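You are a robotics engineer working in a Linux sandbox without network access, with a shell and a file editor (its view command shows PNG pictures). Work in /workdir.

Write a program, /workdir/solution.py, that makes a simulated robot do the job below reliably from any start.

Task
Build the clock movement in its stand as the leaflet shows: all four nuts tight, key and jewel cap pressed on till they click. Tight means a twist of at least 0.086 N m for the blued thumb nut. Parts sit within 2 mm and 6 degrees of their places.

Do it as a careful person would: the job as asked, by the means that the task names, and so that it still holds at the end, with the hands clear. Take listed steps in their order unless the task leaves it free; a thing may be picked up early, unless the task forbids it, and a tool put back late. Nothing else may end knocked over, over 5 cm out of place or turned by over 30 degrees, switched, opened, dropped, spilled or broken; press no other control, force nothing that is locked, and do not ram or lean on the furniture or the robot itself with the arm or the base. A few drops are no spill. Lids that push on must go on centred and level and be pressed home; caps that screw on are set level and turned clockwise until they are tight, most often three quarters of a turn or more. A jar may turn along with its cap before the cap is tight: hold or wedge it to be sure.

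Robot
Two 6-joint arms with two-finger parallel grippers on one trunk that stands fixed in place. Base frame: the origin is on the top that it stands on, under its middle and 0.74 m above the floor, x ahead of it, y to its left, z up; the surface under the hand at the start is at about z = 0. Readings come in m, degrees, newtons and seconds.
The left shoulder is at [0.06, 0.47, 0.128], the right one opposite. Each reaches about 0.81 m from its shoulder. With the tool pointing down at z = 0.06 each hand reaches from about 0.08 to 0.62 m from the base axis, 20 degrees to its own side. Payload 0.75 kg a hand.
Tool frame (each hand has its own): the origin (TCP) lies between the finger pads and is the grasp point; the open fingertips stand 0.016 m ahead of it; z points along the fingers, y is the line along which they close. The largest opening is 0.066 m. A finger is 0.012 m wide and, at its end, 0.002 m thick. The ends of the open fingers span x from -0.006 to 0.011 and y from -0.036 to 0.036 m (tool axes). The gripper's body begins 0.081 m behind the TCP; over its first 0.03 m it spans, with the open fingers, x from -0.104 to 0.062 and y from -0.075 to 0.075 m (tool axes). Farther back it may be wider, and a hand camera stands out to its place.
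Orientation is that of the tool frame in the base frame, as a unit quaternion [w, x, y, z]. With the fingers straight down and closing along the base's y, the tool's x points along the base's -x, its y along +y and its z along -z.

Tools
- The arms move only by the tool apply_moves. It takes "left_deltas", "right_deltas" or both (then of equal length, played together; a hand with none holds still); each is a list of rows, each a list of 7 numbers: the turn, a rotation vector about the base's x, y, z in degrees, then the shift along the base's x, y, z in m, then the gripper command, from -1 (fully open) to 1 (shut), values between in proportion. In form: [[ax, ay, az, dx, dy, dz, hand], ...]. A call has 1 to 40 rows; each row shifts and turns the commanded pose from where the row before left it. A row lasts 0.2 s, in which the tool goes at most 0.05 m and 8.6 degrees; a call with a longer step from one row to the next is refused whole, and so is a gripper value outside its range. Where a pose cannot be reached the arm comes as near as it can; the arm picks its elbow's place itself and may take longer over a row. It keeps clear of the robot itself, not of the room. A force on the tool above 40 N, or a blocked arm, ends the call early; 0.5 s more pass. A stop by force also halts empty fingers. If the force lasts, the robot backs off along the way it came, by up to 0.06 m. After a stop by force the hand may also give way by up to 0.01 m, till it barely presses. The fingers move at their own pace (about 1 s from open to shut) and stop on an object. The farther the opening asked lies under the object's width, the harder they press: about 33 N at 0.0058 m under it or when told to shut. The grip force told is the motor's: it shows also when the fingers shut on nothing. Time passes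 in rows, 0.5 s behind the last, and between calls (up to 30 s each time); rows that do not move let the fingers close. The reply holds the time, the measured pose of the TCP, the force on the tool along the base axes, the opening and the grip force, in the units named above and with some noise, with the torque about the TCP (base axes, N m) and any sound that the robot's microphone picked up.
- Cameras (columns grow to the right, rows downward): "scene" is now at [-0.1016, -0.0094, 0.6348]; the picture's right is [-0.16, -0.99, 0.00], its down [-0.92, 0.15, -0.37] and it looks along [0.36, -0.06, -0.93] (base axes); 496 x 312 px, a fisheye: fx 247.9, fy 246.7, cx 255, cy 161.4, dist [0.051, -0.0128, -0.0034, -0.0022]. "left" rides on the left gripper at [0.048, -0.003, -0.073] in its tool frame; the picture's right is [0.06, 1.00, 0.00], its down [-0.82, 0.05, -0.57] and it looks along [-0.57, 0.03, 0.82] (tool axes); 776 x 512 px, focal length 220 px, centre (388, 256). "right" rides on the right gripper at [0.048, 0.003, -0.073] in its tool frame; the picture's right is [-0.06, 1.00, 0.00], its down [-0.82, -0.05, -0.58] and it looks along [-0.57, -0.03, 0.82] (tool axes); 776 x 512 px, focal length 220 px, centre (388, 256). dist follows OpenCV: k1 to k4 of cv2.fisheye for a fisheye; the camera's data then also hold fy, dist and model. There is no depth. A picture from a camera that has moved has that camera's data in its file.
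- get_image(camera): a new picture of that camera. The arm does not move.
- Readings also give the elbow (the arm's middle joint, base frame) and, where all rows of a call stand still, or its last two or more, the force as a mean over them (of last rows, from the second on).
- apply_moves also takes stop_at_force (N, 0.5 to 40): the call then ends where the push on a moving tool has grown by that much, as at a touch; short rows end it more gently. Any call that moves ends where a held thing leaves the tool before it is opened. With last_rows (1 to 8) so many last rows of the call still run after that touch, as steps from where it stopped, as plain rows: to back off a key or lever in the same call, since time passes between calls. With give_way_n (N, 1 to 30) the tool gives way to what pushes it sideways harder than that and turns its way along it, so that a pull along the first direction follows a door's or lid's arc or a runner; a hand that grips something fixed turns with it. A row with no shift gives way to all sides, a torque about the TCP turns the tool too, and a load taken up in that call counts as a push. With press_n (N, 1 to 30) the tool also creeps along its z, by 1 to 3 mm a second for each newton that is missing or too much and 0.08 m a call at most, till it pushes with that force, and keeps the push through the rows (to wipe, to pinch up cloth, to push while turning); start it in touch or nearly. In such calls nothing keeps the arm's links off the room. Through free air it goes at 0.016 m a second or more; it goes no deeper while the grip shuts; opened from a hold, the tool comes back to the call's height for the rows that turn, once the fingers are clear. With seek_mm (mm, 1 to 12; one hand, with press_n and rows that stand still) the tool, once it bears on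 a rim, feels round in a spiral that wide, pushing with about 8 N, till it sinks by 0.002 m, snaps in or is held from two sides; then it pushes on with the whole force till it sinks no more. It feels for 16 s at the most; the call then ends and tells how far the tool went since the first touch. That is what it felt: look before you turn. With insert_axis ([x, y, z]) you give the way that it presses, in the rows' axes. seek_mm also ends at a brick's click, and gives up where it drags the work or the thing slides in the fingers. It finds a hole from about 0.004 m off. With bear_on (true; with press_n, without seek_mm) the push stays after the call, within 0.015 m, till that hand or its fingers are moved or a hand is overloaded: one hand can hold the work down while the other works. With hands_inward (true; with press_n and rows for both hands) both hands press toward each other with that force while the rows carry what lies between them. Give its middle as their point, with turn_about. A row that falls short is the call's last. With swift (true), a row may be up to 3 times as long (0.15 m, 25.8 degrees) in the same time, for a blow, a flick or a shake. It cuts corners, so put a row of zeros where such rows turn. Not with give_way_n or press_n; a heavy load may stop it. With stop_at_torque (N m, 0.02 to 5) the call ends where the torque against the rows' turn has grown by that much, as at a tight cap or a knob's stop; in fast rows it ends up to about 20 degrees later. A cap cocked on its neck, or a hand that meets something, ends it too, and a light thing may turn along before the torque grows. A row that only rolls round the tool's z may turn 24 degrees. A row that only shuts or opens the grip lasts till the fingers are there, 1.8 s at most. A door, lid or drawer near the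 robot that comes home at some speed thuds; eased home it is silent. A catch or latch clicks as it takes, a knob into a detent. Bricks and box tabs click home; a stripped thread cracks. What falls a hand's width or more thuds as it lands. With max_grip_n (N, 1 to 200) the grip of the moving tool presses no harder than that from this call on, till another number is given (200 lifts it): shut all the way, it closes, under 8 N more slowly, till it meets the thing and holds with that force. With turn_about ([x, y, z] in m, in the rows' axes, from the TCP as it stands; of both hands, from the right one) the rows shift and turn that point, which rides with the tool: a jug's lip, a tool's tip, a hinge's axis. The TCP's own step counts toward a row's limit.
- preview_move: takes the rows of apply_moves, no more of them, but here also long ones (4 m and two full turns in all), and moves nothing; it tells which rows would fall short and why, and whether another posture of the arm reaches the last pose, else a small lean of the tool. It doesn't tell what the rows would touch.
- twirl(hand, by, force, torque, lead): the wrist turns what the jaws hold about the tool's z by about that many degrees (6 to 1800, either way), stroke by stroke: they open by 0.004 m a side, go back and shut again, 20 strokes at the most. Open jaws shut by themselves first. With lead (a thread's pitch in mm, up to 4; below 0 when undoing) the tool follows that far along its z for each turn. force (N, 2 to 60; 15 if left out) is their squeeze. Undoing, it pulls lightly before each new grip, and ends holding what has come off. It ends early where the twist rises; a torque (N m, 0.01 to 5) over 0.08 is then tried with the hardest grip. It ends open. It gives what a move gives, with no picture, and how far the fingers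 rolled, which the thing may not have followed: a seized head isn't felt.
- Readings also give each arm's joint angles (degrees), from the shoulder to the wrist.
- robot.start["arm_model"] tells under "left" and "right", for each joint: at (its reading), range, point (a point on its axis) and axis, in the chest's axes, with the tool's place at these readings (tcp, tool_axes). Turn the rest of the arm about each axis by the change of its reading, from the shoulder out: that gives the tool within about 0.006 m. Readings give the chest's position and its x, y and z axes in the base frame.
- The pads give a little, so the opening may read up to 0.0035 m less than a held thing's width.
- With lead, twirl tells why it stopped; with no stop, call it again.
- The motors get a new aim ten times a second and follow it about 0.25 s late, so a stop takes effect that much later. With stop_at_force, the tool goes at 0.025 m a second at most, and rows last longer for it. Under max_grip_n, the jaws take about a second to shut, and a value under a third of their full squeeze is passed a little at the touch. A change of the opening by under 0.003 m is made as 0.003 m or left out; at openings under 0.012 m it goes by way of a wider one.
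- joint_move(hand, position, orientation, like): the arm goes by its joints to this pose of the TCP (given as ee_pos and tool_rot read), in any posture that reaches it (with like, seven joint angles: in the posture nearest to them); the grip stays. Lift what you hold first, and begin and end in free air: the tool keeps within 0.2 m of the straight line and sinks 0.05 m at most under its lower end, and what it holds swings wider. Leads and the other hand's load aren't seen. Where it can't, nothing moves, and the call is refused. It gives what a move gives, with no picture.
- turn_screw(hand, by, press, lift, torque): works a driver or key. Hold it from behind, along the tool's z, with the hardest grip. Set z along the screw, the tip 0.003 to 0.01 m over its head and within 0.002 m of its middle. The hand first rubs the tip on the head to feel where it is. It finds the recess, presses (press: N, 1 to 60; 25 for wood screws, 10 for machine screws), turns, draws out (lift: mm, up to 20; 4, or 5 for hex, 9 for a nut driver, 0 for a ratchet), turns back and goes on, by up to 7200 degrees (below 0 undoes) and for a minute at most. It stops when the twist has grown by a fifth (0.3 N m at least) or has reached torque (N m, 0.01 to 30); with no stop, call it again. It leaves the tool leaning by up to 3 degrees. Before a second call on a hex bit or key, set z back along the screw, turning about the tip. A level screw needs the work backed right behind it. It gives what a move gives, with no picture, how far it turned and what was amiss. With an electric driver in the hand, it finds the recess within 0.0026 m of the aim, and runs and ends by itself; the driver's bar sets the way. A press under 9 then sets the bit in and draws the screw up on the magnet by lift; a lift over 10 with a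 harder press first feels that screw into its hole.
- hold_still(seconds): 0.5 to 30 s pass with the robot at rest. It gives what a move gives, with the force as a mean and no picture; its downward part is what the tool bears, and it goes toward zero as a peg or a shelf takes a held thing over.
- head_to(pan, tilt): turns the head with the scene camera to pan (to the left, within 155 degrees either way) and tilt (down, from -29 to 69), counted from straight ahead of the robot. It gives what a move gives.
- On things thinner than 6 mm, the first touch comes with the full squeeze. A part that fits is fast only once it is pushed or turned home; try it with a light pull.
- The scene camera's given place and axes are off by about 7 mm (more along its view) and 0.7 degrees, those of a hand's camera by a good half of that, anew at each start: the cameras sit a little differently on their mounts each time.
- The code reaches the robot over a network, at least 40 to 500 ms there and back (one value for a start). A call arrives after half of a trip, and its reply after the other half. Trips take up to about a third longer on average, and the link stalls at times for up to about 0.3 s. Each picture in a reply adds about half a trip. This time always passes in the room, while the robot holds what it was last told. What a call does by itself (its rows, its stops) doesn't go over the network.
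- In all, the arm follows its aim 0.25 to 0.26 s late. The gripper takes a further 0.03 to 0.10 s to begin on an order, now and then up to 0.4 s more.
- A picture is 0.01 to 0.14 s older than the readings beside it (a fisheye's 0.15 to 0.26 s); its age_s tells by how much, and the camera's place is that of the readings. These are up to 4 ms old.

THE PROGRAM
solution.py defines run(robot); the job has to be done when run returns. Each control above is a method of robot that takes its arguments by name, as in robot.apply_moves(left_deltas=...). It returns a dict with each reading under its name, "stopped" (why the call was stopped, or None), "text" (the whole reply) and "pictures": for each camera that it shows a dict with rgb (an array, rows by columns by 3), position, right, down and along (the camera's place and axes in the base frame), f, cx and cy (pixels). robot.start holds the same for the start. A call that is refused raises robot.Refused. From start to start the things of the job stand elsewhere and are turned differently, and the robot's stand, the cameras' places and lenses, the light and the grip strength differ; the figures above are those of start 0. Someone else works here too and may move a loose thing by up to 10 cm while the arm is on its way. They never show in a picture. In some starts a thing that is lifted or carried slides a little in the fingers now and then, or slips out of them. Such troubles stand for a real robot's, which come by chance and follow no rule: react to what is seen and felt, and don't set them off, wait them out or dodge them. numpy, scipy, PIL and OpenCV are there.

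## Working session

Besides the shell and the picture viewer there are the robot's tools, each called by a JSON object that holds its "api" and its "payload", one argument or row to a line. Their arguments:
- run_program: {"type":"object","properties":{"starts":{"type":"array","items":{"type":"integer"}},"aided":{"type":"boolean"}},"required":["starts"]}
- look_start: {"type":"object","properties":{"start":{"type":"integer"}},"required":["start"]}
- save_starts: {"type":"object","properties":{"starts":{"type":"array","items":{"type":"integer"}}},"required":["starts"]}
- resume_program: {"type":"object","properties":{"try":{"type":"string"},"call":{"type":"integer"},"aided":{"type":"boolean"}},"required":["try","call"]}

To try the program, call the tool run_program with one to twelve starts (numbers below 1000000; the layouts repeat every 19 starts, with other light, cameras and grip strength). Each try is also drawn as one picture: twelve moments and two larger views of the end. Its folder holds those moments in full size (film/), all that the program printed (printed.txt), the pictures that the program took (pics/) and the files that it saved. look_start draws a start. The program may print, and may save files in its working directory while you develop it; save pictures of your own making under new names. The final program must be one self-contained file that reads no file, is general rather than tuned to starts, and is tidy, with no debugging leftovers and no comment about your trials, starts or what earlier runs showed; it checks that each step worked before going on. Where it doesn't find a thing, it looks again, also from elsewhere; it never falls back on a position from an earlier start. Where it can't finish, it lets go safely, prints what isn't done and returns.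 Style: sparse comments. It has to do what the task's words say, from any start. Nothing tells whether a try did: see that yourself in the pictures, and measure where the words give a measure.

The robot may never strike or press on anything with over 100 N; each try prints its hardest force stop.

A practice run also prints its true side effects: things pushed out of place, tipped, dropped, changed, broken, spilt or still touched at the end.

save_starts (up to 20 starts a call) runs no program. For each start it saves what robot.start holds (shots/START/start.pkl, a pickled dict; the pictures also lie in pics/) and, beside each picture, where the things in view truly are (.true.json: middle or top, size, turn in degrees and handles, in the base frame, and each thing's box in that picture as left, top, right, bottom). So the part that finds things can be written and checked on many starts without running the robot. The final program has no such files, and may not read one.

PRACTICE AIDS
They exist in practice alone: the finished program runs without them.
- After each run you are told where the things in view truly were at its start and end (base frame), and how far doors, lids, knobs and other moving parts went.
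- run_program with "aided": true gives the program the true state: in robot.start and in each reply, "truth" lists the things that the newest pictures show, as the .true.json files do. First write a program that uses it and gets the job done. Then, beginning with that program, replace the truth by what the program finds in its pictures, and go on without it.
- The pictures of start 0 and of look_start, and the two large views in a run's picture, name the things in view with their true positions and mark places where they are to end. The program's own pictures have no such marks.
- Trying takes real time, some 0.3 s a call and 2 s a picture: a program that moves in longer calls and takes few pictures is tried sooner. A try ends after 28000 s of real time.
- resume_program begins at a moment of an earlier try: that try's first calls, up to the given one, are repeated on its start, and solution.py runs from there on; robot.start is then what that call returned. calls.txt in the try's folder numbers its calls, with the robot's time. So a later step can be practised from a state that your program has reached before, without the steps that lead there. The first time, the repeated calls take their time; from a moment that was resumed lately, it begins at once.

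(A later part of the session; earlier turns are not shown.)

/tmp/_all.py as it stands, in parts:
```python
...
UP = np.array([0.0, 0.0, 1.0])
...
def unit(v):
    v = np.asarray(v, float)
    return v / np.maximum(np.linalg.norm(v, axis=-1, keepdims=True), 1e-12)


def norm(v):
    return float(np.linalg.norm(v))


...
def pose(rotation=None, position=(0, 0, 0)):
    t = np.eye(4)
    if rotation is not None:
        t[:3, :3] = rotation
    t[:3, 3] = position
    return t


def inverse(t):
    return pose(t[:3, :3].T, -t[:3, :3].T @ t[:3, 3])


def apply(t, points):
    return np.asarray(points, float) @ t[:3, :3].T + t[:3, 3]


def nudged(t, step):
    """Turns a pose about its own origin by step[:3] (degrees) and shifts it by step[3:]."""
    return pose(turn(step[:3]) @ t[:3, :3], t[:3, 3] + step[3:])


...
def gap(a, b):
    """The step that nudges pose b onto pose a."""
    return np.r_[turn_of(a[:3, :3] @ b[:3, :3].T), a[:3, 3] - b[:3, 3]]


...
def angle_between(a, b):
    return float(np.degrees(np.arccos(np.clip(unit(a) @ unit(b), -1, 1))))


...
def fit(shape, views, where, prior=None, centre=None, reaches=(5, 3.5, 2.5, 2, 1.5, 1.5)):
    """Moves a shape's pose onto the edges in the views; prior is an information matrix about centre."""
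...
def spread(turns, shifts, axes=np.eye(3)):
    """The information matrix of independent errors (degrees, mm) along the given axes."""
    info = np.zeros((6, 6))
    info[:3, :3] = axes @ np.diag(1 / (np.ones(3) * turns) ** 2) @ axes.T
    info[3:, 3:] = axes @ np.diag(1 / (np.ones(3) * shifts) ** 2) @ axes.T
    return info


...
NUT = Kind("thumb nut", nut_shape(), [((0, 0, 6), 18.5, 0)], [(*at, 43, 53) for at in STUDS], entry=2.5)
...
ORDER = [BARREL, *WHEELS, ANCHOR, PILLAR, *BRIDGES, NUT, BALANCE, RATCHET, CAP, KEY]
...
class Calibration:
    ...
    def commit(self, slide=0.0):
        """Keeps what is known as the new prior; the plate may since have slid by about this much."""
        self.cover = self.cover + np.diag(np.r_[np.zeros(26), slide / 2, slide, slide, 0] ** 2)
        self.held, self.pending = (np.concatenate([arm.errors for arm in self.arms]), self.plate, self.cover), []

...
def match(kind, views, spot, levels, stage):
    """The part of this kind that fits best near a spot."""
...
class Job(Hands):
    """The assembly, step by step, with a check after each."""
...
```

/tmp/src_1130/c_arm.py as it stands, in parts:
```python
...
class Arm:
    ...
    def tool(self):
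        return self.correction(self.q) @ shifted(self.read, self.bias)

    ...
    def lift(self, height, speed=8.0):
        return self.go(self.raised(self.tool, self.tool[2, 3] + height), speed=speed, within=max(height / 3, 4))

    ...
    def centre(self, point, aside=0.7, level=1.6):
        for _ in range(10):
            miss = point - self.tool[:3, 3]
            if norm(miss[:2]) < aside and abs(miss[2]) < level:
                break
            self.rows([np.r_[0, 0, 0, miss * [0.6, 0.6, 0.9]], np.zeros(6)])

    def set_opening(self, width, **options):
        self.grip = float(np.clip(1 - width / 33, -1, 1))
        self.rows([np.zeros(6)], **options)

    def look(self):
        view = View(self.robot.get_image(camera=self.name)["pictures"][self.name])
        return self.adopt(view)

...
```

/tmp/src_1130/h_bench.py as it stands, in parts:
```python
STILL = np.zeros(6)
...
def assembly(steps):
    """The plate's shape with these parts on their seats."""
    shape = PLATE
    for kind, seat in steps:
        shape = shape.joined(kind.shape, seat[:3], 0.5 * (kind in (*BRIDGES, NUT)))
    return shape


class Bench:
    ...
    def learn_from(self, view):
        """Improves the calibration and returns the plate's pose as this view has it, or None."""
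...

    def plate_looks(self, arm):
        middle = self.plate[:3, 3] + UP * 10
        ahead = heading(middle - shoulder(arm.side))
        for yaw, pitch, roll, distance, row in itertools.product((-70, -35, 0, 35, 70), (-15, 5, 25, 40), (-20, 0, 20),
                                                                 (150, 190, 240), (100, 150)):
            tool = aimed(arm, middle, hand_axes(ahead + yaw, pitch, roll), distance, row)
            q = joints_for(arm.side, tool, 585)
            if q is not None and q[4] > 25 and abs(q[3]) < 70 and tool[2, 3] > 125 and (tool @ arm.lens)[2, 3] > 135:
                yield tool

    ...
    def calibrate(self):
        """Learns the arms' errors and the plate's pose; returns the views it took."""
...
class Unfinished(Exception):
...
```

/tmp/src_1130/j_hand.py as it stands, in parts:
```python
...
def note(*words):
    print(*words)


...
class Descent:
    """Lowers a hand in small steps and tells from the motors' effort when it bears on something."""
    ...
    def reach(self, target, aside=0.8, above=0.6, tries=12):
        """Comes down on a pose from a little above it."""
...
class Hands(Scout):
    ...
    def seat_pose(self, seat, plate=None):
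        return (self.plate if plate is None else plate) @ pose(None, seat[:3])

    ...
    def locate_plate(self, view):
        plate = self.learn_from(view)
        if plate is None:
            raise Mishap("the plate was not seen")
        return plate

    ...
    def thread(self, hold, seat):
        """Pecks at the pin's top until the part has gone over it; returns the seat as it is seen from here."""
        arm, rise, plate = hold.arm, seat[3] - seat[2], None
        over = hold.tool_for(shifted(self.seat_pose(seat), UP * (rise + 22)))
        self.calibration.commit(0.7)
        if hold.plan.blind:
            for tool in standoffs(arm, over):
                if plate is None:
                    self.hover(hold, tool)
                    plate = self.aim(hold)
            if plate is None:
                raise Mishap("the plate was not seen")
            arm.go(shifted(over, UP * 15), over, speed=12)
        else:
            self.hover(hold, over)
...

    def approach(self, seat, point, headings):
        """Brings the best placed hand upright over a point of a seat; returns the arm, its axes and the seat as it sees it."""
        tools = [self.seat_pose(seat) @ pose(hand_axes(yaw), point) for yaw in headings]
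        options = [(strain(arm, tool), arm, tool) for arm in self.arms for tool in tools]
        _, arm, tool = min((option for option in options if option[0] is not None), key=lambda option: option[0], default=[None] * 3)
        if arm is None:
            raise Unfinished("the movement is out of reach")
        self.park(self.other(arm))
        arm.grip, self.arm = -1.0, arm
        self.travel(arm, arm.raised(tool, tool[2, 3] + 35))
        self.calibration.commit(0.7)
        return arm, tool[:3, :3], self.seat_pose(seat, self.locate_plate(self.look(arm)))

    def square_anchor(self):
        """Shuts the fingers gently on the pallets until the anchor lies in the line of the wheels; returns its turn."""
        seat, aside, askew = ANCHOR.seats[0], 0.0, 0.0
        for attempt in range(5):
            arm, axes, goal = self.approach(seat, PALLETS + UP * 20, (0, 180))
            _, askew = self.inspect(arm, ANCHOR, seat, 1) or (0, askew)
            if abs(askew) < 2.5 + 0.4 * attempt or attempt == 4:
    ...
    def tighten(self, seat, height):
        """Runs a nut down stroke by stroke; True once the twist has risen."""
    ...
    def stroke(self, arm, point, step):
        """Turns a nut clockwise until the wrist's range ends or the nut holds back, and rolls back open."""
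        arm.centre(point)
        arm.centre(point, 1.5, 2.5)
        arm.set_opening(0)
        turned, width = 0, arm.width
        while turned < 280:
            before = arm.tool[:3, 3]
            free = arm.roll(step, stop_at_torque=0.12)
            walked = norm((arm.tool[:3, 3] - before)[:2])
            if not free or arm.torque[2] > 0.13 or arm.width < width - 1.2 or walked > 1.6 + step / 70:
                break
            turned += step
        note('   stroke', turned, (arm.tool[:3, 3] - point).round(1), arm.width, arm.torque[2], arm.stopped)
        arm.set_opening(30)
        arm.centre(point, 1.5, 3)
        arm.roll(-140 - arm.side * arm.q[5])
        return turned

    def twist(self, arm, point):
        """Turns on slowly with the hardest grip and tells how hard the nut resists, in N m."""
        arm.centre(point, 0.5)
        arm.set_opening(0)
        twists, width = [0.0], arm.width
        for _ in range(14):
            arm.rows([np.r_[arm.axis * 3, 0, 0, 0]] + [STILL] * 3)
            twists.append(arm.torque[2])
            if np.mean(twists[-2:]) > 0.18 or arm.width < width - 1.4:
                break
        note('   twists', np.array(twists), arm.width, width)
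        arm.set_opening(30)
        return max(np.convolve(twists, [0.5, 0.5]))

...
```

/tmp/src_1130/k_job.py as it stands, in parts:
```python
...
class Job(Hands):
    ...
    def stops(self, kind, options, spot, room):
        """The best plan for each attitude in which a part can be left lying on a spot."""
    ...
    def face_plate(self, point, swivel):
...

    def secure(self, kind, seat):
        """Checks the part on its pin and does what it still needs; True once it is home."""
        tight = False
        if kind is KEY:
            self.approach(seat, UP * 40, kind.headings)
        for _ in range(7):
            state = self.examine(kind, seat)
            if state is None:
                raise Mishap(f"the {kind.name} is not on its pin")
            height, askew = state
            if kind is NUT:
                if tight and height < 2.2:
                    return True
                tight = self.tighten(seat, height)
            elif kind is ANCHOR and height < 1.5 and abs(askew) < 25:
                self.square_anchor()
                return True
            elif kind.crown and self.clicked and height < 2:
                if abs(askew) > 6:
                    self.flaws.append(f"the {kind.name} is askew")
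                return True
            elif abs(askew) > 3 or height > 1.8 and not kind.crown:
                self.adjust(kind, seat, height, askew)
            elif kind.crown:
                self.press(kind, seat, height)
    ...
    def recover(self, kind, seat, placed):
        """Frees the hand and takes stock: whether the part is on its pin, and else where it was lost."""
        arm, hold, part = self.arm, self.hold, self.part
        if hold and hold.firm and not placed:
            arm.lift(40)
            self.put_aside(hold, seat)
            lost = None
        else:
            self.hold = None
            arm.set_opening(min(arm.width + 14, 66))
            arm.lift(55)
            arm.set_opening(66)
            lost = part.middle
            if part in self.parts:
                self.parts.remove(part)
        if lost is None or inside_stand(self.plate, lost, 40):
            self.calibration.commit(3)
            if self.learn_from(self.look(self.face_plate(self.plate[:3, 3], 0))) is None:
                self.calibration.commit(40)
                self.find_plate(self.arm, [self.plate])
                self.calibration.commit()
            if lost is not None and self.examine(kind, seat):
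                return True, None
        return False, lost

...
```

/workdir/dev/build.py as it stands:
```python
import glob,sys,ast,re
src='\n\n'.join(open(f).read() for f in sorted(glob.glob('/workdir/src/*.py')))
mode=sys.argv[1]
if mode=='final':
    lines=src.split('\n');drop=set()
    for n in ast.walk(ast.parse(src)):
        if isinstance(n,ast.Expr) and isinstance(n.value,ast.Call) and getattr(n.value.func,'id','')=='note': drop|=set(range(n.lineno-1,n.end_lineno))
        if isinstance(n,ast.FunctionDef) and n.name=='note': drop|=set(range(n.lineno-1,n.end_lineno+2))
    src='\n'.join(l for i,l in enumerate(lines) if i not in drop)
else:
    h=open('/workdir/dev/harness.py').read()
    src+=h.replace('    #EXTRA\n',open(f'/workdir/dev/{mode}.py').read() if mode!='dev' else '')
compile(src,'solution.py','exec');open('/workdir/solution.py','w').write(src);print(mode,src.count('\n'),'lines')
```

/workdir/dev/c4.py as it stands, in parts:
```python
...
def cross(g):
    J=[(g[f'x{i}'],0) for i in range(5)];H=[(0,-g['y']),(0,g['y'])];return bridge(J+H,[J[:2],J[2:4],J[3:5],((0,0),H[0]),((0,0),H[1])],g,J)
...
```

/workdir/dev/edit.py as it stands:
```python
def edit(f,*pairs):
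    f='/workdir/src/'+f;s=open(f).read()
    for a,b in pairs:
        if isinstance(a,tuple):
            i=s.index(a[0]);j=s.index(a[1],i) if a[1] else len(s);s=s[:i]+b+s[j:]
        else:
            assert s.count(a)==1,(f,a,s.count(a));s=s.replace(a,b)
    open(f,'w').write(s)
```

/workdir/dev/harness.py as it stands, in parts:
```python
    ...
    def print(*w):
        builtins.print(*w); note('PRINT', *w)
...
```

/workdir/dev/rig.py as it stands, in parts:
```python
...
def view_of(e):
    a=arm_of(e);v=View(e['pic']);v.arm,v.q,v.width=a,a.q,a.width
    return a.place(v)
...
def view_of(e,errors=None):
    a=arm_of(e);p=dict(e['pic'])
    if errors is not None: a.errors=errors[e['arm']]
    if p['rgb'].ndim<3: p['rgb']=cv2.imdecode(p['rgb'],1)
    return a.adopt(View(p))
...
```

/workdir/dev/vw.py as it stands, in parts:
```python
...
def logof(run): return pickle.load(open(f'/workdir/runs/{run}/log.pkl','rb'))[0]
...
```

```bash
cd /workdir; cat src/e_calib.py | sed -n 1,100p; grep -n -A16 "^def plate_shape" src/d_shapes.py; cat > /tmp/pl.py <<'E'
import sys; sys.path.insert(0,'/workdir/dev')
from vw import *
import glob,os
for r in sorted(glob.glob('/workdir/runs/04[1-3]*')):
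    r=os.path.basename(r);L=logof(r);P=np.array([gap(inverse(L[45]['plate'])@e['plate'],np.eye(4)) for e in L[45:]])
    print(r[4:],np.abs(P).max(0).round(1),end=' | ')
E
python /tmp/pl.py
```

```text
FIT_DOUBT = 4.0


def overhead(picture, z, cell):
    """The fisheye's picture laid flat on the level z; rows run along x, columns along y."""
    x, y = np.meshgrid(np.arange(0, 700, cell), np.arange(-500, 500, cell), indexing="ij")
    axes = np.c_[picture["right"], picture["down"], picture["along"]]
    seen = (np.dstack([x, y, np.full(x.shape, z)]) - np.array(picture["position"]) * 1000) @ axes
    off = np.maximum(np.hypot(seen[..., 0], seen[..., 1]), 1e-6)
    angle = np.arctan2(off, seen[..., 2])
    bent = angle * (1 + sum(k * angle ** (2 * i + 2) for i, k in enumerate(picture["dist"]))) / off
    u = seen[..., 0] * bent * picture["f"] + picture["cx"] - 0.5
    v = seen[..., 1] * bent * picture["fy"] + picture["cy"] - 0.5
    return cv2.remap(picture["rgb"], u.astype(np.float32), v.astype(np.float32), cv2.INTER_LINEAR)


def plate_guesses(picture, cell=3):
    """Places of plate-sized yellow rectangles, best first."""
    flat = overhead(picture, PLATE_TOP, cell).astype(np.float32)
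    yellow = np.clip((flat[..., :2].min(2) - flat[..., 2]) / (flat.max(2) + 40), 0, 0.45)
    x, y = np.meshgrid(*[np.arange(-36, 37) * cell] * 2, indexing="ij")
    yaws, scores = np.arange(0, 180, 3), []
    for c, s in zip(np.cos(np.radians(yaws)), np.sin(np.radians(yaws))):
        out = np.maximum(np.abs(c * x + s * y) - 78, np.abs(c * y - s * x) - 42)
        inner = np.clip(0.5 - out / cell, 0, 1)
        border = np.clip(0.5 - (out - 14) / cell, 0, 1) - inner
        scores.append(cv2.filter2D(yellow, -1, inner / inner.sum() - border / border.sum()))
    scores, guesses = np.array(scores), []
    for _ in range(3):
        k, i, j = np.unravel_index(scores.argmax(), scores.shape)
        guesses.append(pose(rot_z(yaws[k]), (i * cell, j * cell - 500, PLATE_TOP)))
        scores[:, max(i - 25, 0):i + 25, max(j - 25, 0):j + 25] = -1
    return guesses


class Calibration:
    """Joint offsets and camera mounts of both arms, with the plate's pose, from what the hand cameras see."""

    def __init__(self, arms):
        self.arms, self.plate, self.pending = arms, np.eye(4), []
        deviations = np.r_[[2.5] * 6, [0.5] * 3, 3, 3, 6]
        self.cover = np.diag(np.r_[deviations, deviations, 0.15, 0.15, 8, 40, 40, 0.4] ** 2)
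        self.held = (np.zeros(24), self.plate, self.cover)

    def restart(self, plate):
        self.plate, self.pending = plate, []
        self.held = (self.held[0], plate, self.held[2])
        self.solve()

    def columns(self, arm):
        return slice(12 * self.arms.index(arm), 12 * self.arms.index(arm) + 12)

    def slopes(self, arm, q, eye, point):
        """How a pose at the point, measured from this eye, changes with the arm's errors."""
        _, axes, pivots = chain(arm.side, q + arm.errors[:6])
        axes, pivots = np.vstack([axes, eye[:3, :3].T]), np.vstack([pivots, [eye[:3, 3]] * 3])
        slopes, mine = np.zeros((6, 30)), np.zeros((6, 12))
        mine[:, :9] = np.c_[axes, np.radians(np.cross(axes, point - pivots))].T
        mine[3:, 9:] = eye[:3, :3]
        slopes[:, self.columns(arm)] = mine
        return slopes

    def plate_terms(self, arm, q, eye):
        slopes = self.slopes(arm, q, eye, self.plate[:3, 3])
        slopes[:, 24:] = -np.eye(6)
        carry = lever(self.plate[:3, 3] - eye[:3, 3])
        return slopes, carry @ np.diag([0.05] * 3 + [0.2] * 3) ** 2 @ carry.T

    def expected(self, view):
        """The information that is had of the plate's pose in this view before it is looked at."""
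        slopes, noise = self.plate_terms(view.arm, view.q, view.pose)
        return np.linalg.inv(slopes @ self.cover @ slopes.T + noise)

    def add_plate(self, view, found, prior):
        back = both_halves(view.pose).T
        cover = back @ np.linalg.inv(found.info - prior + np.eye(6) * 1e-3) @ back.T * FIT_DOUBT
        arm, q, read, seen = view.arm, view.q, view.read, inverse(view.pose) @ found.pose

        def terms():
            eye = arm.correction(q) @ read @ arm.mount_error
            slopes, noise = self.plate_terms(arm, q, eye)
            return gap(eye @ seen, self.plate), slopes, noise + both_halves(eye) @ cover @ both_halves(eye).T
        self.pending.append(terms)

    def add_fingers(self, view):
        arm, shape = view.arm, finger_shape(view.width)
        bare = view.altered(arm.lens, np.zeros_like(view.blocked))
        found = fit(shape, [bare], np.eye(4), spread(2, 8), reaches=(24, 16, 10, 6, 4, 2.5, 1.5, 1.5))
        if found.score < 0.6:
            return False
        seen, cover = inverse(bare.pose) @ found.pose, np.linalg.inv(found.info) * FIT_DOUBT

        def terms():
            slopes = self.slopes(arm, arm.q, arm.lens, np.zeros(3))
            slopes[:, self.columns(arm)][:, :6] = 0
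            return gap(arm.lens @ seen, np.eye(4)), slopes, cover + np.diag([0.2] * 3 + [0.2] * 3) ** 2
        self.pending.append(terms)
        return True

    def solve(self, rounds=4):
19:def plate_shape(pins=True):
20-    shape, long, wide, corner = Shape(2.0), 78, 42, 8.2
21-    for k in (-1, 1):
22-        shape.line((corner - long, k * wide, 0), (long - corner, k * wide, 0), (0, k, 0), sign=1)
23-        shape.line((k * long, corner - wide, 0), (k * long, wide - corner, 0), (k, 0, 0), sign=1)
24-        shape.line((-80, k * 49.85, -5), (80, k * 49.85, -5), (0, k, 0), weight=0.5)
25-        shape.line((k * 87.75, -44, -5), (k * 87.75, 44, -5), (k, 0, 0), weight=0.5)
26-    for (i, j), start in zip(((1, 1), (-1, 1), (-1, -1), (1, -1)), (0, 90, 180, 270)):
27-        shape.ring(corner, 0, (i * (long - corner), j * (wide - corner)), (start, start + 90), sign=1)
28-    posts = [(ARBOR, 2.25, 62, 1.45), (PINS[4], 1.27, 57.7, 0.7)]
29-    posts += [(at, 1.27, 43.1, 0.7) for at in PINS[:4]] + [(at, 2.25, 53, 1.6) for at in STUDS]
30-    for at, radius, height, tip in posts * pins:
31-        shape.wall(radius, 1, 38, at).ring(radius, 0, at, sign=-1).ring(tip, height, at, weight=2)
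32-        shape.solid(radius, 0, height - 1.5, at).solid(tip, 0, height, at)
33-    return shape
34-
35-
start117 [0.  0.1 0.3 0.7 0.8 0.5] | start119 [0.1 0.1 0.4 0.9 0.8 0.3] | start122 [0.  0.1 0.4 1.  0.5 0.2] | start124 [0.1 0.1 0.3 0.6 0.8 0.2] | start125 [0.1 0.1 0.3 0.8 0.6 0.3] | start126 [0.1 0.1 0.4 0.8 0.7 0.2] | start128 [0.  0.1 0.2 0.9 0.9 0.5] | start129 [0.  0.  0.2 0.7 0.8 0.3] | start131 [0.1 0.1 0.2 1.  0.7 0.3] | start132 [0.1 0.1 0.5 1.1 1.5 0.3] | start135 [0.2 0.1 0.2 1.1 0.8 0.5] | start137 [0.1 0.  0.6 0.8 0.9 0.3] | start133 [0.  0.  0.1 0.6 0.7 0.1] | start134 [0.1 0.  0.3 0.9 0.7 0.2] | start139 [0.1 0.  0.2 0.8 0.9 0.2] | start140 [0.2 0.  0.4 0.8 1.  0.1] | start142 [0.1 0.  0.3 0.6 0.8 0.3] | start149 [0.1 0.1 0.4 0.9 1.8 0.7] | 
```

```bash
cd /workdir; cat > dev/ends.py <<'E'
import sys,glob,os,json,cv2,numpy as np
rows=[]
for root in sorted(glob.glob(f'/workdir/runs/{sys.argv[1]}_*')):
    pics=sorted((int(os.path.basename(f).split('_')[0]),f) for f in glob.glob(root+'/pics/*.png') if 'scene' not in f)
    f=pics[-1][1];im=cv2.imread(f)[:330,190:590]
    cv2.putText(im,os.path.basename(root)[4:],(4,16),0,0.55,(0,0,255),2);rows.append(im)
while len(rows)%3: rows.append(0*rows[0])
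cv2.imwrite('/workdir/v/a.png',np.vstack([np.hstack(rows[i:i+3]) for i in range(0,len(rows),3)]))
E
python dev/ends.py 044; sed -n 100,130p src/e_calib.py; cat dev/lab.py | head -40; grep -n -A3 "^def spread\|^def fit" src/*.py | cut -c1-200
```

```text
    def solve(self, rounds=4):
        errors, plate, cover = self.held
        prior = np.linalg.inv(cover)
        for k in range(rounds):
            drift = np.r_[np.concatenate([arm.errors for arm in self.arms]) - errors, gap(self.plate, plate)]
            info, pull = prior.copy(), prior @ drift
            for terms in self.pending:
                miss, slopes, noise = terms()
                weight = np.linalg.inv(noise)
                weight /= 1 + (k > 0) * miss @ weight @ miss / 20
                info += slopes.T @ weight @ slopes
                pull += slopes.T @ weight @ miss
            self.cover = np.linalg.inv(info)
            step = -self.cover @ pull
            self.plate = nudged(self.plate, step[24:])
            for arm in self.arms:
                arm.errors = arm.errors + step[self.columns(arm)]

    def commit(self, slide=0.0):
        """Keeps what is known as the new prior; the plate may since have slid by about this much."""
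        self.cover = self.cover + np.diag(np.r_[np.zeros(26), slide / 2, slide, slide, 0] ** 2)
        self.held, self.pending = (np.concatenate([arm.errors for arm in self.arms]), self.plate, self.cover), []

    def gain(self, arm, tool):
        """How much a picture of the plate from this pose would tell."""
        eye = tool @ arm.lens
        slopes, noise = self.plate_terms(arm, joints_for(arm.side, tool), eye)
        far = (norm(eye[:3, 3] - self.plate[:3, 3]) / 150) ** 2
        noise = noise + np.diag(np.r_[0.12, 0.12, 0.06, 0.15, 0.15, 0.3] * far) ** 2
        return np.linalg.slogdet(np.eye(6) + np.linalg.solve(noise, slopes @ self.cover @ slopes.T))[1]
    import os
    key = int(os.getcwd().split('start')[-1]); rng = np.random.default_rng(key)
    victims = []
    pick = Hands.pick
    def truth_of(kind):
        return [(0, [round(v * 1000) for v in t['centre']], t['tilt']) for t in LOG[-1]['truth'] or [] if all(w in t['name'] for w in kind.name.split())]
    def pick2(s, part, plan):
        hold = pick(s, part, plan)
        if victims:
            for p in s.parts:
                if p.kind is part.kind: p.kind = copy.copy(p.kind)
            victims.pop(); a = hold.arm; above = s.headroom()
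            for _ in range(400):
                spot = np.array([rng.uniform(150, s.plate[0, 3] + 40), -a.side * rng.uniform(20, 330), 0])
                tool = pose(hand_axes(heading(spot - shoulder(a.side)) + rng.uniform(-40, 40), rng.choice([-62, -50, 62, 75]) , rng.uniform(-30, 30)), spot + UP * rng.uniform(100, 130))
                if strain(a, tool) is not None and not inside_stand(s.plate, spot, 55) and above(tool) > 35: break
            s.hover(hold, tool)
            note('LAB drop', part.kind.name, hold.where[:3, 3].round(), round(angle_between(hold.where[:3, 2], UP)))
            a.set_opening(min(a.width + 12, 66)); a.set_opening(0); hold.check()
        return hold
    def put_on2(s, hold, seat):
        note('LAB held', hold.kind.name, truth_of(hold.kind)); s.put_aside(hold); s.look(hold.arm)
        near = [t for t in truth_of(hold.kind) if norm(np.array(t[1]) - hold.part.middle) < 30]
        print('OK' if near and near[0][2] < 10 else 'CHECK', hold.kind.name, near[0][2] if near else None, len(LOG))
    def build2(s):
        s.find_all(s.calibrate())
        kinds = [NUT, RATCHET, CAP, BALANCE, CROSS, BARREL, NUT, KEY, STRAIGHT, ANCHOR, (LARGE, MEDIUM, SMALL, ESCAPE)[key % 4]]
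        for kind in kinds:
            victims[:] = [1]
            try: s.install(kind, kind.seats[0])
            except Unfinished as e:
                print('SKIPPED', e, len(LOG)); s.withdraw(); s.hold = None
    def known2(s, kind, lost):
        if lost is not None: s.search([kind], lost)
        if not any(p.kind is kind for p in s.parts):
            note('LAB survey'); keep = s.parts
            layout = Layout(s.look_at(s.bench_sights(0), 195), s.plate, s.layout)
            for part in s.parts: layout.explain(part)
            s.identify(layout, [kind])
        if not any(p.kind is kind for p in s.parts): raise Unfinished(f'the {kind.name} was not found')
src/b_vision.py:234:def fit(shape, views, where, prior=None, centre=None, reaches=(5, 3.5, 2.5, 2, 1.5, 1.5)):
src/b_vision.py-235-    """Moves a shape's pose onto the edges in the views; prior is an information matrix about centre."""
src/b_vision.py-236-    centre = where if centre is None else centre
src/b_vision.py-237-    prior = np.eye(6) * 1e-4 if prior is None else prior
--
src/b_vision.py:292:def spread(turns, shifts, axes=np.eye(3)):
src/b_vision.py-293-    """The information matrix of independent errors (degrees, mm) along the given axes."""
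src/b_vision.py-294-    info = np.zeros((6, 6))
src/b_vision.py-295-    info[:3, :3] = axes @ np.diag(1 / (np.ones(3) * turns) ** 2) @ axes.T
--
src/g_recog.py:104:def fitted(kind, views, where, stage):
src/g_recog.py-105-    prior = spread((0.5, 0.5, 6), (5, 5, 1)) if stage == USUAL else spread(6, (5, 5, 2.5))
src/g_recog.py-106-    part = Part(kind, fit(kind.shape, views, where, prior).pose, stage)
src/g_recog.py-107-    part.merit = merit(part, views) - 0.02 * stage - 0.03 * (part.tilt > 150) - 0.03 * max(-4 - part.cloud()[:, 2].min(), 0)
```

View /workdir/v/a.png

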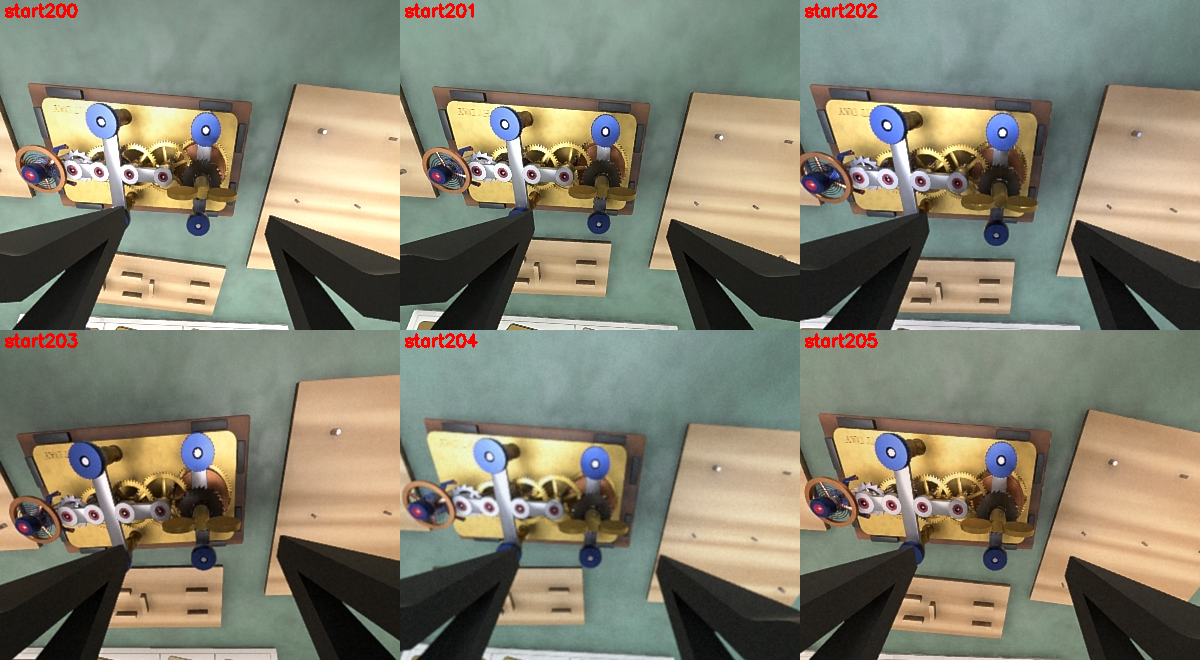

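```bash
cd /workdir/dev; python - <<'E'
from edit import edit
edit('c_arm.py',
("""        for _ in range(10):
            miss = point - self.tool[:3, 3]
            if norm(miss[:2]) < aside and abs(miss[2]) < level:
                break
            self.rows([np.r_[0, 0, 0, miss * [0.6, 0.6, 0.9]], np.zeros(6)])
""","""        \"\"\"Brings the hand to rest at a point, allowing for the way it goes on creeping up or down.\"\"\"
        creep = 0.0
        for _ in range(10):
            miss, before = point - self.tool[:3, 3], self.tool[2, 3]
            if norm(miss[:2]) < aside and max(abs(miss[2]), abs(miss[2] - creep)) < level:
                break
            self.rows([np.r_[0, 0, 0, (miss - UP * creep) * [0.6, 0.6, 0.8]], np.zeros(6)])
            creep = 0.6 * (self.tool[2, 3] - before)

    def slacken(self):
        \"\"\"Takes back an upward pull that the joints' friction is holding.\"\"\"
        if self.force[2] < -0.8:
            self.rows([np.r_[np.zeros(5), max(0.8 * (self.force[2] - 0.5), -4)]])
"""))
edit('h_bench.py',
("""    def plate_looks(self, arm):""","""    def riding(self, view):
        \"\"\"The plate's pose if an edge of it has come to lie on the stand's stops, else None.\"\"\"
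        ways = [side * way for way in self.plate[:3, :2].T for side in (1, -1)]
        starts = [self.plate, *(nudged(self.plate, np.r_[np.cross(way, UP) * 3, way * 4 + UP * 2.5]) for way in ways)]
        found = max((fit(self.built, [view], start, spread(2, 4)) for start in starts), key=lambda f: f.score)
        note('   riding', round(found.score, 2), round(found.seen, 2), gap(inverse(self.plate) @ found.pose, np.eye(4)).round(1))
        return found.pose if found.score > 0.38 and angle_between(found.pose[:3, 2], self.plate[:3, 2]) > 1.4 else None

    def plate_looks(self, arm):"""))
edit('j_hand.py',
("""    def approach(self, seat, point, headings):
        \"\"\"Brings the best placed hand upright over a point of a seat; returns the arm, its axes and the seat as it sees it.\"\"\"
""","""    def go_over(self, seat, point, headings):
        \"\"\"Brings the best placed hand upright over a point of a seat; returns the arm and its axes.\"\"\"
"""),
("""        self.calibration.commit(0.7)
        return arm, tool[:3, :3], self.seat_pose(seat, self.locate_plate(self.look(arm)))
""","""        return arm, tool[:3, :3]

    def approach(self, seat, point, headings):
        \"\"\"Like go_over; also returns the seat as the hand sees it.\"\"\"
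        arm, axes = self.go_over(seat, point, headings)
        self.calibration.commit(0.7)
        return arm, axes, self.seat_pose(seat, self.locate_plate(self.look(arm)))
"""),
("""        arm.centre(point, 1.5, 2.5)
        arm.set_opening(0)
        turned, width = 0, arm.width
        while turned < 280:
            before = arm.tool[:3, 3]
""","""        arm.centre(point, 1.5, 2.5)
        arm.slacken()
        arm.set_opening(0)
        turned, width = 0, arm.width
        # A hand that rises would slip off the nut or lift the plate out of its stand.
        while turned < 280 and arm.tool[2, 3] < point[2] + 2.8:
            arm.slacken()
            before = arm.tool[:3, 3]
"""),
("""        arm.centre(point, 0.5)
        arm.set_opening(0)
""","""        arm.centre(point, 0.5)
        arm.slacken()
        arm.set_opening(0)
"""),
("""            arm.rows([np.r_[arm.axis * 3, 0, 0, 0]] + [STILL] * 3)
            twists.append(arm.torque[2])
            if np.mean(twists[-2:]) > 0.18 or arm.width < width - 1.4:
""","""            arm.rows([np.r_[arm.axis * 3, 0, 0, 0]] + [STILL] * 3)
            twists.append(arm.torque[2])
            if np.mean(twists[-2:]) > 0.18 or arm.width < width - 1.4 or arm.tool[2, 3] > point[2] + 2.8:
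"""),
("note('   twists', np.array(twists), arm.width, width)","note('   twists', np.array(twists), arm.width, width, (arm.tool[:3, 3] - point).round(1))"))
edit('k_job.py',
("""    def secure(self, kind, seat):""","""    def reseat(self, busy):
        \"\"\"Draws the plate back by a stud, other than the busy one, if it has been lifted onto the stand's stops.\"\"\"
        for attempt in range(5):
            plate = self.riding(self.look(self.face_plate(self.plate[:3, 3], 0)))
            if plate is None:
                return
            seat = max((seat for seat in NUT.seats if seat != busy), key=lambda seat: self.seat_pose(seat, plate)[2, 3])
            arm, axes = self.go_over(seat, UP * 21, range(0, 360, 10))
            plate = self.riding(self.look(arm))
            if plate is None:
                return
            here, home = (apply(self.seat_pose(seat, where), UP * 21) for where in (plate, self.plate))
            way = (home - here) * [1, 1, 0]
            arm.set_opening(30)
            descent = Descent(arm)
            descent.reach(pose(axes, here + UP * 16), 1.5, 3)
            descent.reach(pose(axes, here))
            arm.set_opening(0)
            arm.centre(here + way + unit(way) * (0.5 + attempt), 0.8, 2)
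            note('   reseat', way.round(1), (arm.tool[:3, 3] - home).round(1), arm.force, arm.width)
            arm.set_opening(30)
            arm.lift(45)
            arm.set_opening(66)
        raise Unfinished("the plate does not sit in its stand")

    def secure(self, kind, seat):"""),
("""                tight = self.tighten(seat, height)
""","""                tight = self.tighten(seat, height)
                if self.riding(self.look(self.arm)) is not None:
                    self.reseat(seat)
"""),
("""            self.calibration.commit(3)
""","""            self.reseat(seat)
            self.calibration.commit(3)
"""))
E
cat > /tmp/rid.py <<'E'
import sys; sys.path.insert(0,'/workdir/dev')
from vw import *
import re,time,types
steps=[(k,s) for k in ORDER for s in k.seats]
out=[]
for r in sys.argv[1:]:
    L=logof(r);n=0;seen=[]
    for l in open(f'/workdir/runs/{r}/notes.txt'):
        m=re.match(r'\[.*?\] ([a-z ]+) at \[',l)
        if m:
            k=m.group(1)
            if k=='thumb nut': n+=1
        m=re.match(r'\[\d+s (\d+)p .*inspect',l)
        if m and (k=='thumb nut' or k in('large wheel','winding key')):
            i=[j for j,s in enumerate(steps) if s[0].name==k][min(max(n-1,0),3) if k=='thumb nut' else 0]
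            e=L[int(m.group(1))-1];v=view_of(e);b=types.SimpleNamespace(plate=e['plate'],built=assembly(steps[:i]))
            ways=[side*way for way in b.plate[:3,:2].T for side in (1,-1)]
            starts=[b.plate,*(nudged(b.plate,np.r_[np.cross(way,UP)*3,way*4+UP*2.5]) for way in ways)];t=time.time()
            f=max((fit(b.built,[v],s,spread(2,4)) for s in starts),key=lambda f:f.score)
            seen.append((angle_between(f.pose[:3,2],b.plate[:3,2]),f.score,time.time()-t))
    a=np.array(seen);print(r,len(a),'tilt',np.percentile(a[:,0],[50,90,100]).round(2),'score',np.percentile(a[:,1],[0,50]).round(2),'t',a[:,2].mean().round(2),flush=True)
E
cd /workdir; python dev/build.py dev; timeout 500 python -u /tmp/rid.py 043_start134 043_start139 043_start140 043_start142 043_start149 042_start128 042_start137 041_start119
```

```text
dev 2689 lines
043_start134 12 tilt [0.24 0.33 0.42] score [0.63 0.7 ] t 0.77
043_start139 12 tilt [0.15 0.31 0.35] score [0.55 0.65] t 0.64
043_start140 12 tilt [0.19 0.3  0.32] score [0.69 0.71] t 0.59
043_start142 14 tilt [0.14 0.22 0.26] score [0.6  0.66] t 0.59
043_start149 12 tilt [0.12 0.3  0.32] score [0.51 0.59] t 0.57
042_start128 12 tilt [0.17 0.3  0.35] score [0.6  0.69] t 0.62
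042_start137 13 tilt [0.1  0.21 0.27] score [0.62 0.72] t 0.6
041_start119 12 tilt [0.17 0.24 0.31] score [0.54 0.62] t 0.59
```

```bash
cd /workdir/dev; python - <<'E'
from edit import edit
edit('h_bench.py',("self.plate[:3, 2]) > 1.4 else None","self.plate[:3, 2]) > 1.2 else None"))
E
cat > lab3.py <<'E'
    def build2(s):
        s.calibrate()
        for k, way in ((2, (1, 0, 0)), (0, (-1, 0, 0)), (3, (0, 1, 0)), (0, (0, -1, 0)), (3, (0.8, 0.8, 0))):
            seat = NUT.seats[k]
            arm, axes, goal = s.approach(seat, UP * 21, range(0, 360, 10))
            here = apply(goal, UP * 21); arm.set_opening(30); d = Descent(arm)
            d.reach(pose(axes, here + UP * 16), 1.5, 3); d.reach(pose(axes, here)); arm.set_opening(0)
            w = s.plate[:3, :3] @ np.array(way, float)
            arm.centre(here + UP * 8, 1.5, 1.5); arm.centre(here + UP * 7 + w * 3, 1, 2); note('LAB lifted', (arm.tool[:3, 3] - here).round(1), arm.force)
            arm.centre(here + UP * 4 + w * 2.5, 1, 2); note('LAB set', (arm.tool[:3, 3] - here).round(1), arm.force)
            arm.set_opening(30); arm.lift(45); arm.set_opening(66)
            note('LAB way', way); s.riding(s.look(arm))
            try: s.reseat(None)
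            except Unfinished as e: print(e); break
            s.calibration.commit(1); s.learn_from(s.look(s.arm))
    Job.build = build2
E
cd ..; python dev/build.py lab3
```

```text
lab3 2705 lines
```

{"api": "run_program", "payload": {
  "starts": [204,202],
  "aided": true
}}

```text
start 204: the program ran to its end; ended at 397 s after 185 calls; force stops 0; side effects: none; picture: runs/045_start204/film.png
truly, at the start (base frame, m): spring barrel middle [0.17, 0.205, 0.01], turned 66.0 degrees; large clock wheel middle [0.519, 0.239, 0.019], turned -125.0 degrees; medium clock wheel middle [0.375, 0.364, 0.019], turned 73.0 degrees; small clock wheel middle [0.363, 0.143, 0.027], turned 47.0 degrees; escape wheel middle [0.395, 0.25, 0.027], turned 129.0 degrees; pallet anchor middle [0.261, 0.344, 0.005], turned -62.0 degrees; brass pillar middle [0.196, 0.126, 0.019], turned 86.0 degrees; brass pillar middle [0.231, -0.328, 0.019], turned -130.0 degrees; brass pillar middle [0.294, -0.408, 0.019], turned -85.0 degrees; brass pillar middle [0.445, -0.243, 0.019], turned -71.0 degrees; straight bridge middle [0.421, 0.006, 0.02], turned -86.0 degrees; cross bridge middle [0.427, -0.09, 0.021], turned -86.0 degrees; ratchet wheel middle [0.43, 0.076, 0.004], turned 109.0 degrees; balance wheel middle [0.475, 0.302, 0.005], turned 75.0 degrees; blued thumb nut middle [0.376, -0.254, 0.006], turned -82.0 degrees; blued thumb nut middle [0.194, -0.26, 0.006], turned -80.0 degrees
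truly, at the end (base frame, m): spring barrel middle [0.17, 0.205, 0.01], turned 66.0 degrees; large clock wheel middle [0.519, 0.239, 0.019], turned -125.0 degrees; medium clock wheel middle [0.375, 0.364, 0.019], turned 73.0 degrees; small clock wheel middle [0.363, 0.143, 0.027], turned 47.0 degrees; escape wheel middle [0.395, 0.25, 0.027], turned 129.0 degrees; pallet anchor middle [0.261, 0.344, 0.005], turned -62.0 degrees; brass pillar middle [0.196, 0.126, 0.019], turned 86.0 degrees; brass pillar middle [0.231, -0.328, 0.019], turned -130.0 degrees; brass pillar middle [0.294, -0.408, 0.019], turned -85.0 degrees; brass pillar middle [0.445, -0.243, 0.019], turned -71.0 degrees; straight bridge middle [0.421, 0.006, 0.02], turned -86.0 degrees; cross bridge middle [0.427, -0.09, 0.021], turned -86.0 degrees; ratchet wheel middle [0.43, 0.076, 0.004], turned 109.0 degrees; balance wheel middle [0.475, 0.302, 0.005], turned 75.0 degrees; blued thumb nut middle [0.376, -0.254, 0.006], turned -82.0 degrees; blued thumb nut middle [0.194, -0.26, 0.006], turned -80.0 degrees
Stopped: the plate was not seen. Not done: spring barrel, large wheel, medium wheel, small wheel, escape wheel, pallet anchor, pillar, pillar, pillar, pillar, cross bridge, straight bridge, thumb nut, thumb nut, thumb nut, thumb nut, balance wheel, ratchet wheel, jewel cap, winding key.
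real 167 s 32 pics

start 202: the program ran to its end; ended at 315 s after 166 calls; force stops 0; side effects: none; picture: runs/045_start202/film.png
truly, at the start (base frame, m): spring barrel middle [0.099, 0.15, 0.01], turned -170.0 degrees; large clock wheel middle [0.438, 0.202, 0.019], turned 107.0 degrees; medium clock wheel middle [0.329, 0.234, 0.027], turned 66.0 degrees; small clock wheel middle [0.478, 0.298, 0.019], turned 81.0 degrees; escape wheel middle [0.355, 0.058, 0.019], turned -20.0 degrees; pallet anchor middle [0.294, 0.173, 0.027], turned -31.0 degrees; brass pillar middle [0.406, -0.34, 0.019], turned 61.0 degrees; brass pillar middle [0.337, -0.276, 0.019], turned 132.0 degrees; straight bridge middle [0.394, -0.003, 0.02], turned -89.0 degrees; cross bridge middle [0.397, -0.099, 0.021], turned -89.0 degrees; ratchet wheel middle [0.143, -0.035, 0.004], turned 169.0 degrees; balance wheel middle [0.059, 0.306, 0.005], turned 176.0 degrees; blued thumb nut middle [0.223, -0.345, 0.014], turned 54.0 degrees; blued thumb nut middle [0.32, -0.135, 0.006], turned -105.0 degrees; blued thumb nut middle [0.183, -0.339, 0.014], turned -175.0 degrees; winding key middle [0.12, 0.057, 0.005], turned 163.0 degrees
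truly, at the end (base frame, m): spring barrel middle [0.099, 0.15, 0.01], turned -170.0 degrees; large clock wheel middle [0.438, 0.202, 0.019], turned 107.0 degrees; medium clock wheel middle [0.329, 0.234, 0.027], turned 66.0 degrees; small clock wheel middle [0.478, 0.298, 0.019], turned 81.0 degrees; escape wheel middle [0.355, 0.058, 0.019], turned -20.0 degrees; pallet anchor middle [0.294, 0.173, 0.027], turned -31.0 degrees; brass pillar middle [0.406, -0.34, 0.019], turned 61.0 degrees; brass pillar middle [0.154, -0.171, 0.019], turned 44.0 degrees; brass pillar middle [0.337, -0.276, 0.019], turned 132.0 degrees; brass pillar middle [0.051, -0.094, 0.019], turned 146.0 degrees; straight bridge middle [0.394, -0.003, 0.02], turned -89.0 degrees; cross bridge middle [0.397, -0.099, 0.021], turned -89.0 degrees; ratchet wheel middle [0.143, -0.035, 0.004], turned 169.0 degrees; balance wheel middle [0.059, 0.306, 0.005], turned 176.0 degrees; blued thumb nut middle [0.223, -0.345, 0.014], turned 54.0 degrees; blued thumb nut middle [0.183, -0.339, 0.014], turned -175.0 degrees
Stopped: the plate was not seen. Not done: spring barrel, large wheel, medium wheel, small wheel, escape wheel, pallet anchor, pillar, pillar, pillar, pillar, cross bridge, straight bridge, thumb nut, thumb nut, thumb nut, thumb nut, balance wheel, ratchet wheel, jewel cap, winding key.
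real 139 s 32 pics
```

```bash
cd /workdir; for s in 204 202; do grep -v "^ \|Traceback" runs/045_start$s/notes.txt | cut -c1-140; done; python dev/sheet.py 045_start204 290,0,25 120 60-185
```

```text
[111s 24p 79m] LAB lifted [-1.  -1.6  6.4] [ 7.6 20.1  1.5]
[119s 24p 89m] LAB set [-1.2 -2.3  5.8] [ 0.4  8.1 15.9]
[121s 24p 93m] LAB way (1, 0, 0)
[123s 25p 94m]    riding 0.63 0.71 [-3.8 -0.6  3.   1.1 -5.4  4.5]
[125s 26p 96m]    riding 0.59 0.57 [-3.7 -0.8  3.   1.8 -5.3  4.7]
[127s 27p 98m]    riding 0.62 0.7 [-3.7 -0.6  3.   1.4 -5.3  4.5]
[138s 27p 115m]    reseat [ 0.4  2.4 -0. ] [-0.4  0.7  6.2] [ -8.8 -19.1  -3.1] 4.1000000000000005
[143s 28p 120m]    riding 0.61 0.58 [-4.5 -0.9  1.2  0.8 -5.1  4.2]
[145s 29p 122m]    riding 0.63 0.7 [-4.5 -0.8  1.3  0.4 -5.   4. ]
[156s 29p 139m]    reseat [-0.5  0.2 -0. ] [-2.1  0.6  7.5] [ -7.5 -16.   -4.9] 4.1000000000000005
[160s 30p 144m]    riding 0.26 0.57 [-1.3  0.3 -0.1 -0.7 -4.  -0.1]
[165s 32p 148m] PRINT Stopped: the plate was not seen. Not done: spring barrel, large wheel, medium wheel, small wheel, escape wheel, pallet
<run_path>.Mishap: the plate was not seen

[103s 24p 76m] LAB lifted [-0.3 -2.5  5.5] [ 3.7 12.5 -6.8]
[103s 24p 76m] LAB set [-0.3 -2.5  5.5] [ 3.7 12.5 -6.8]
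[105s 24p 79m] LAB way (1, 0, 0)
[106s 25p 80m]    riding 0.57 0.71 [-4.3 -2.2  1.1  3.1 -2.7  6.1]
[108s 26p 82m]    riding 0.58 0.57 [-4.5 -2.3  1.   3.2 -2.6  5.8]
[110s 27p 84m]    riding 0.56 0.71 [-4.2 -2.1  1.   3.1 -2.6  5.9]
[117s 27p 97m]    reseat [-2.4  1.2 -0. ] [-0.3  0.2  8.3] [ -4.  -11.6  -4.7] 4.3
[121s 28p 103m]    riding 0.58 0.58 [-4.4 -2.4  0.6  2.8 -4.3  6. ]
[123s 29p 105m]    riding 0.55 0.71 [-4.3 -2.3  0.6  2.7 -4.4  6.1]
[130s 29p 120m]    reseat [-0.6  0.4 -0. ] [-1.   0.6  9.5] [-2.5 -9.6 -7.1] 4.3
[134s 30p 126m]    riding 0.44 0.56 [-0.6 -0.6  1.6  4.2 -5.5  6.3]
[137s 32p 129m] PRINT Stopped: the plate was not seen. Not done: spring barrel, large wheel, medium wheel, small wheel, escape wheel, pallet
<run_path>.Mishap: the plate was not seen
```

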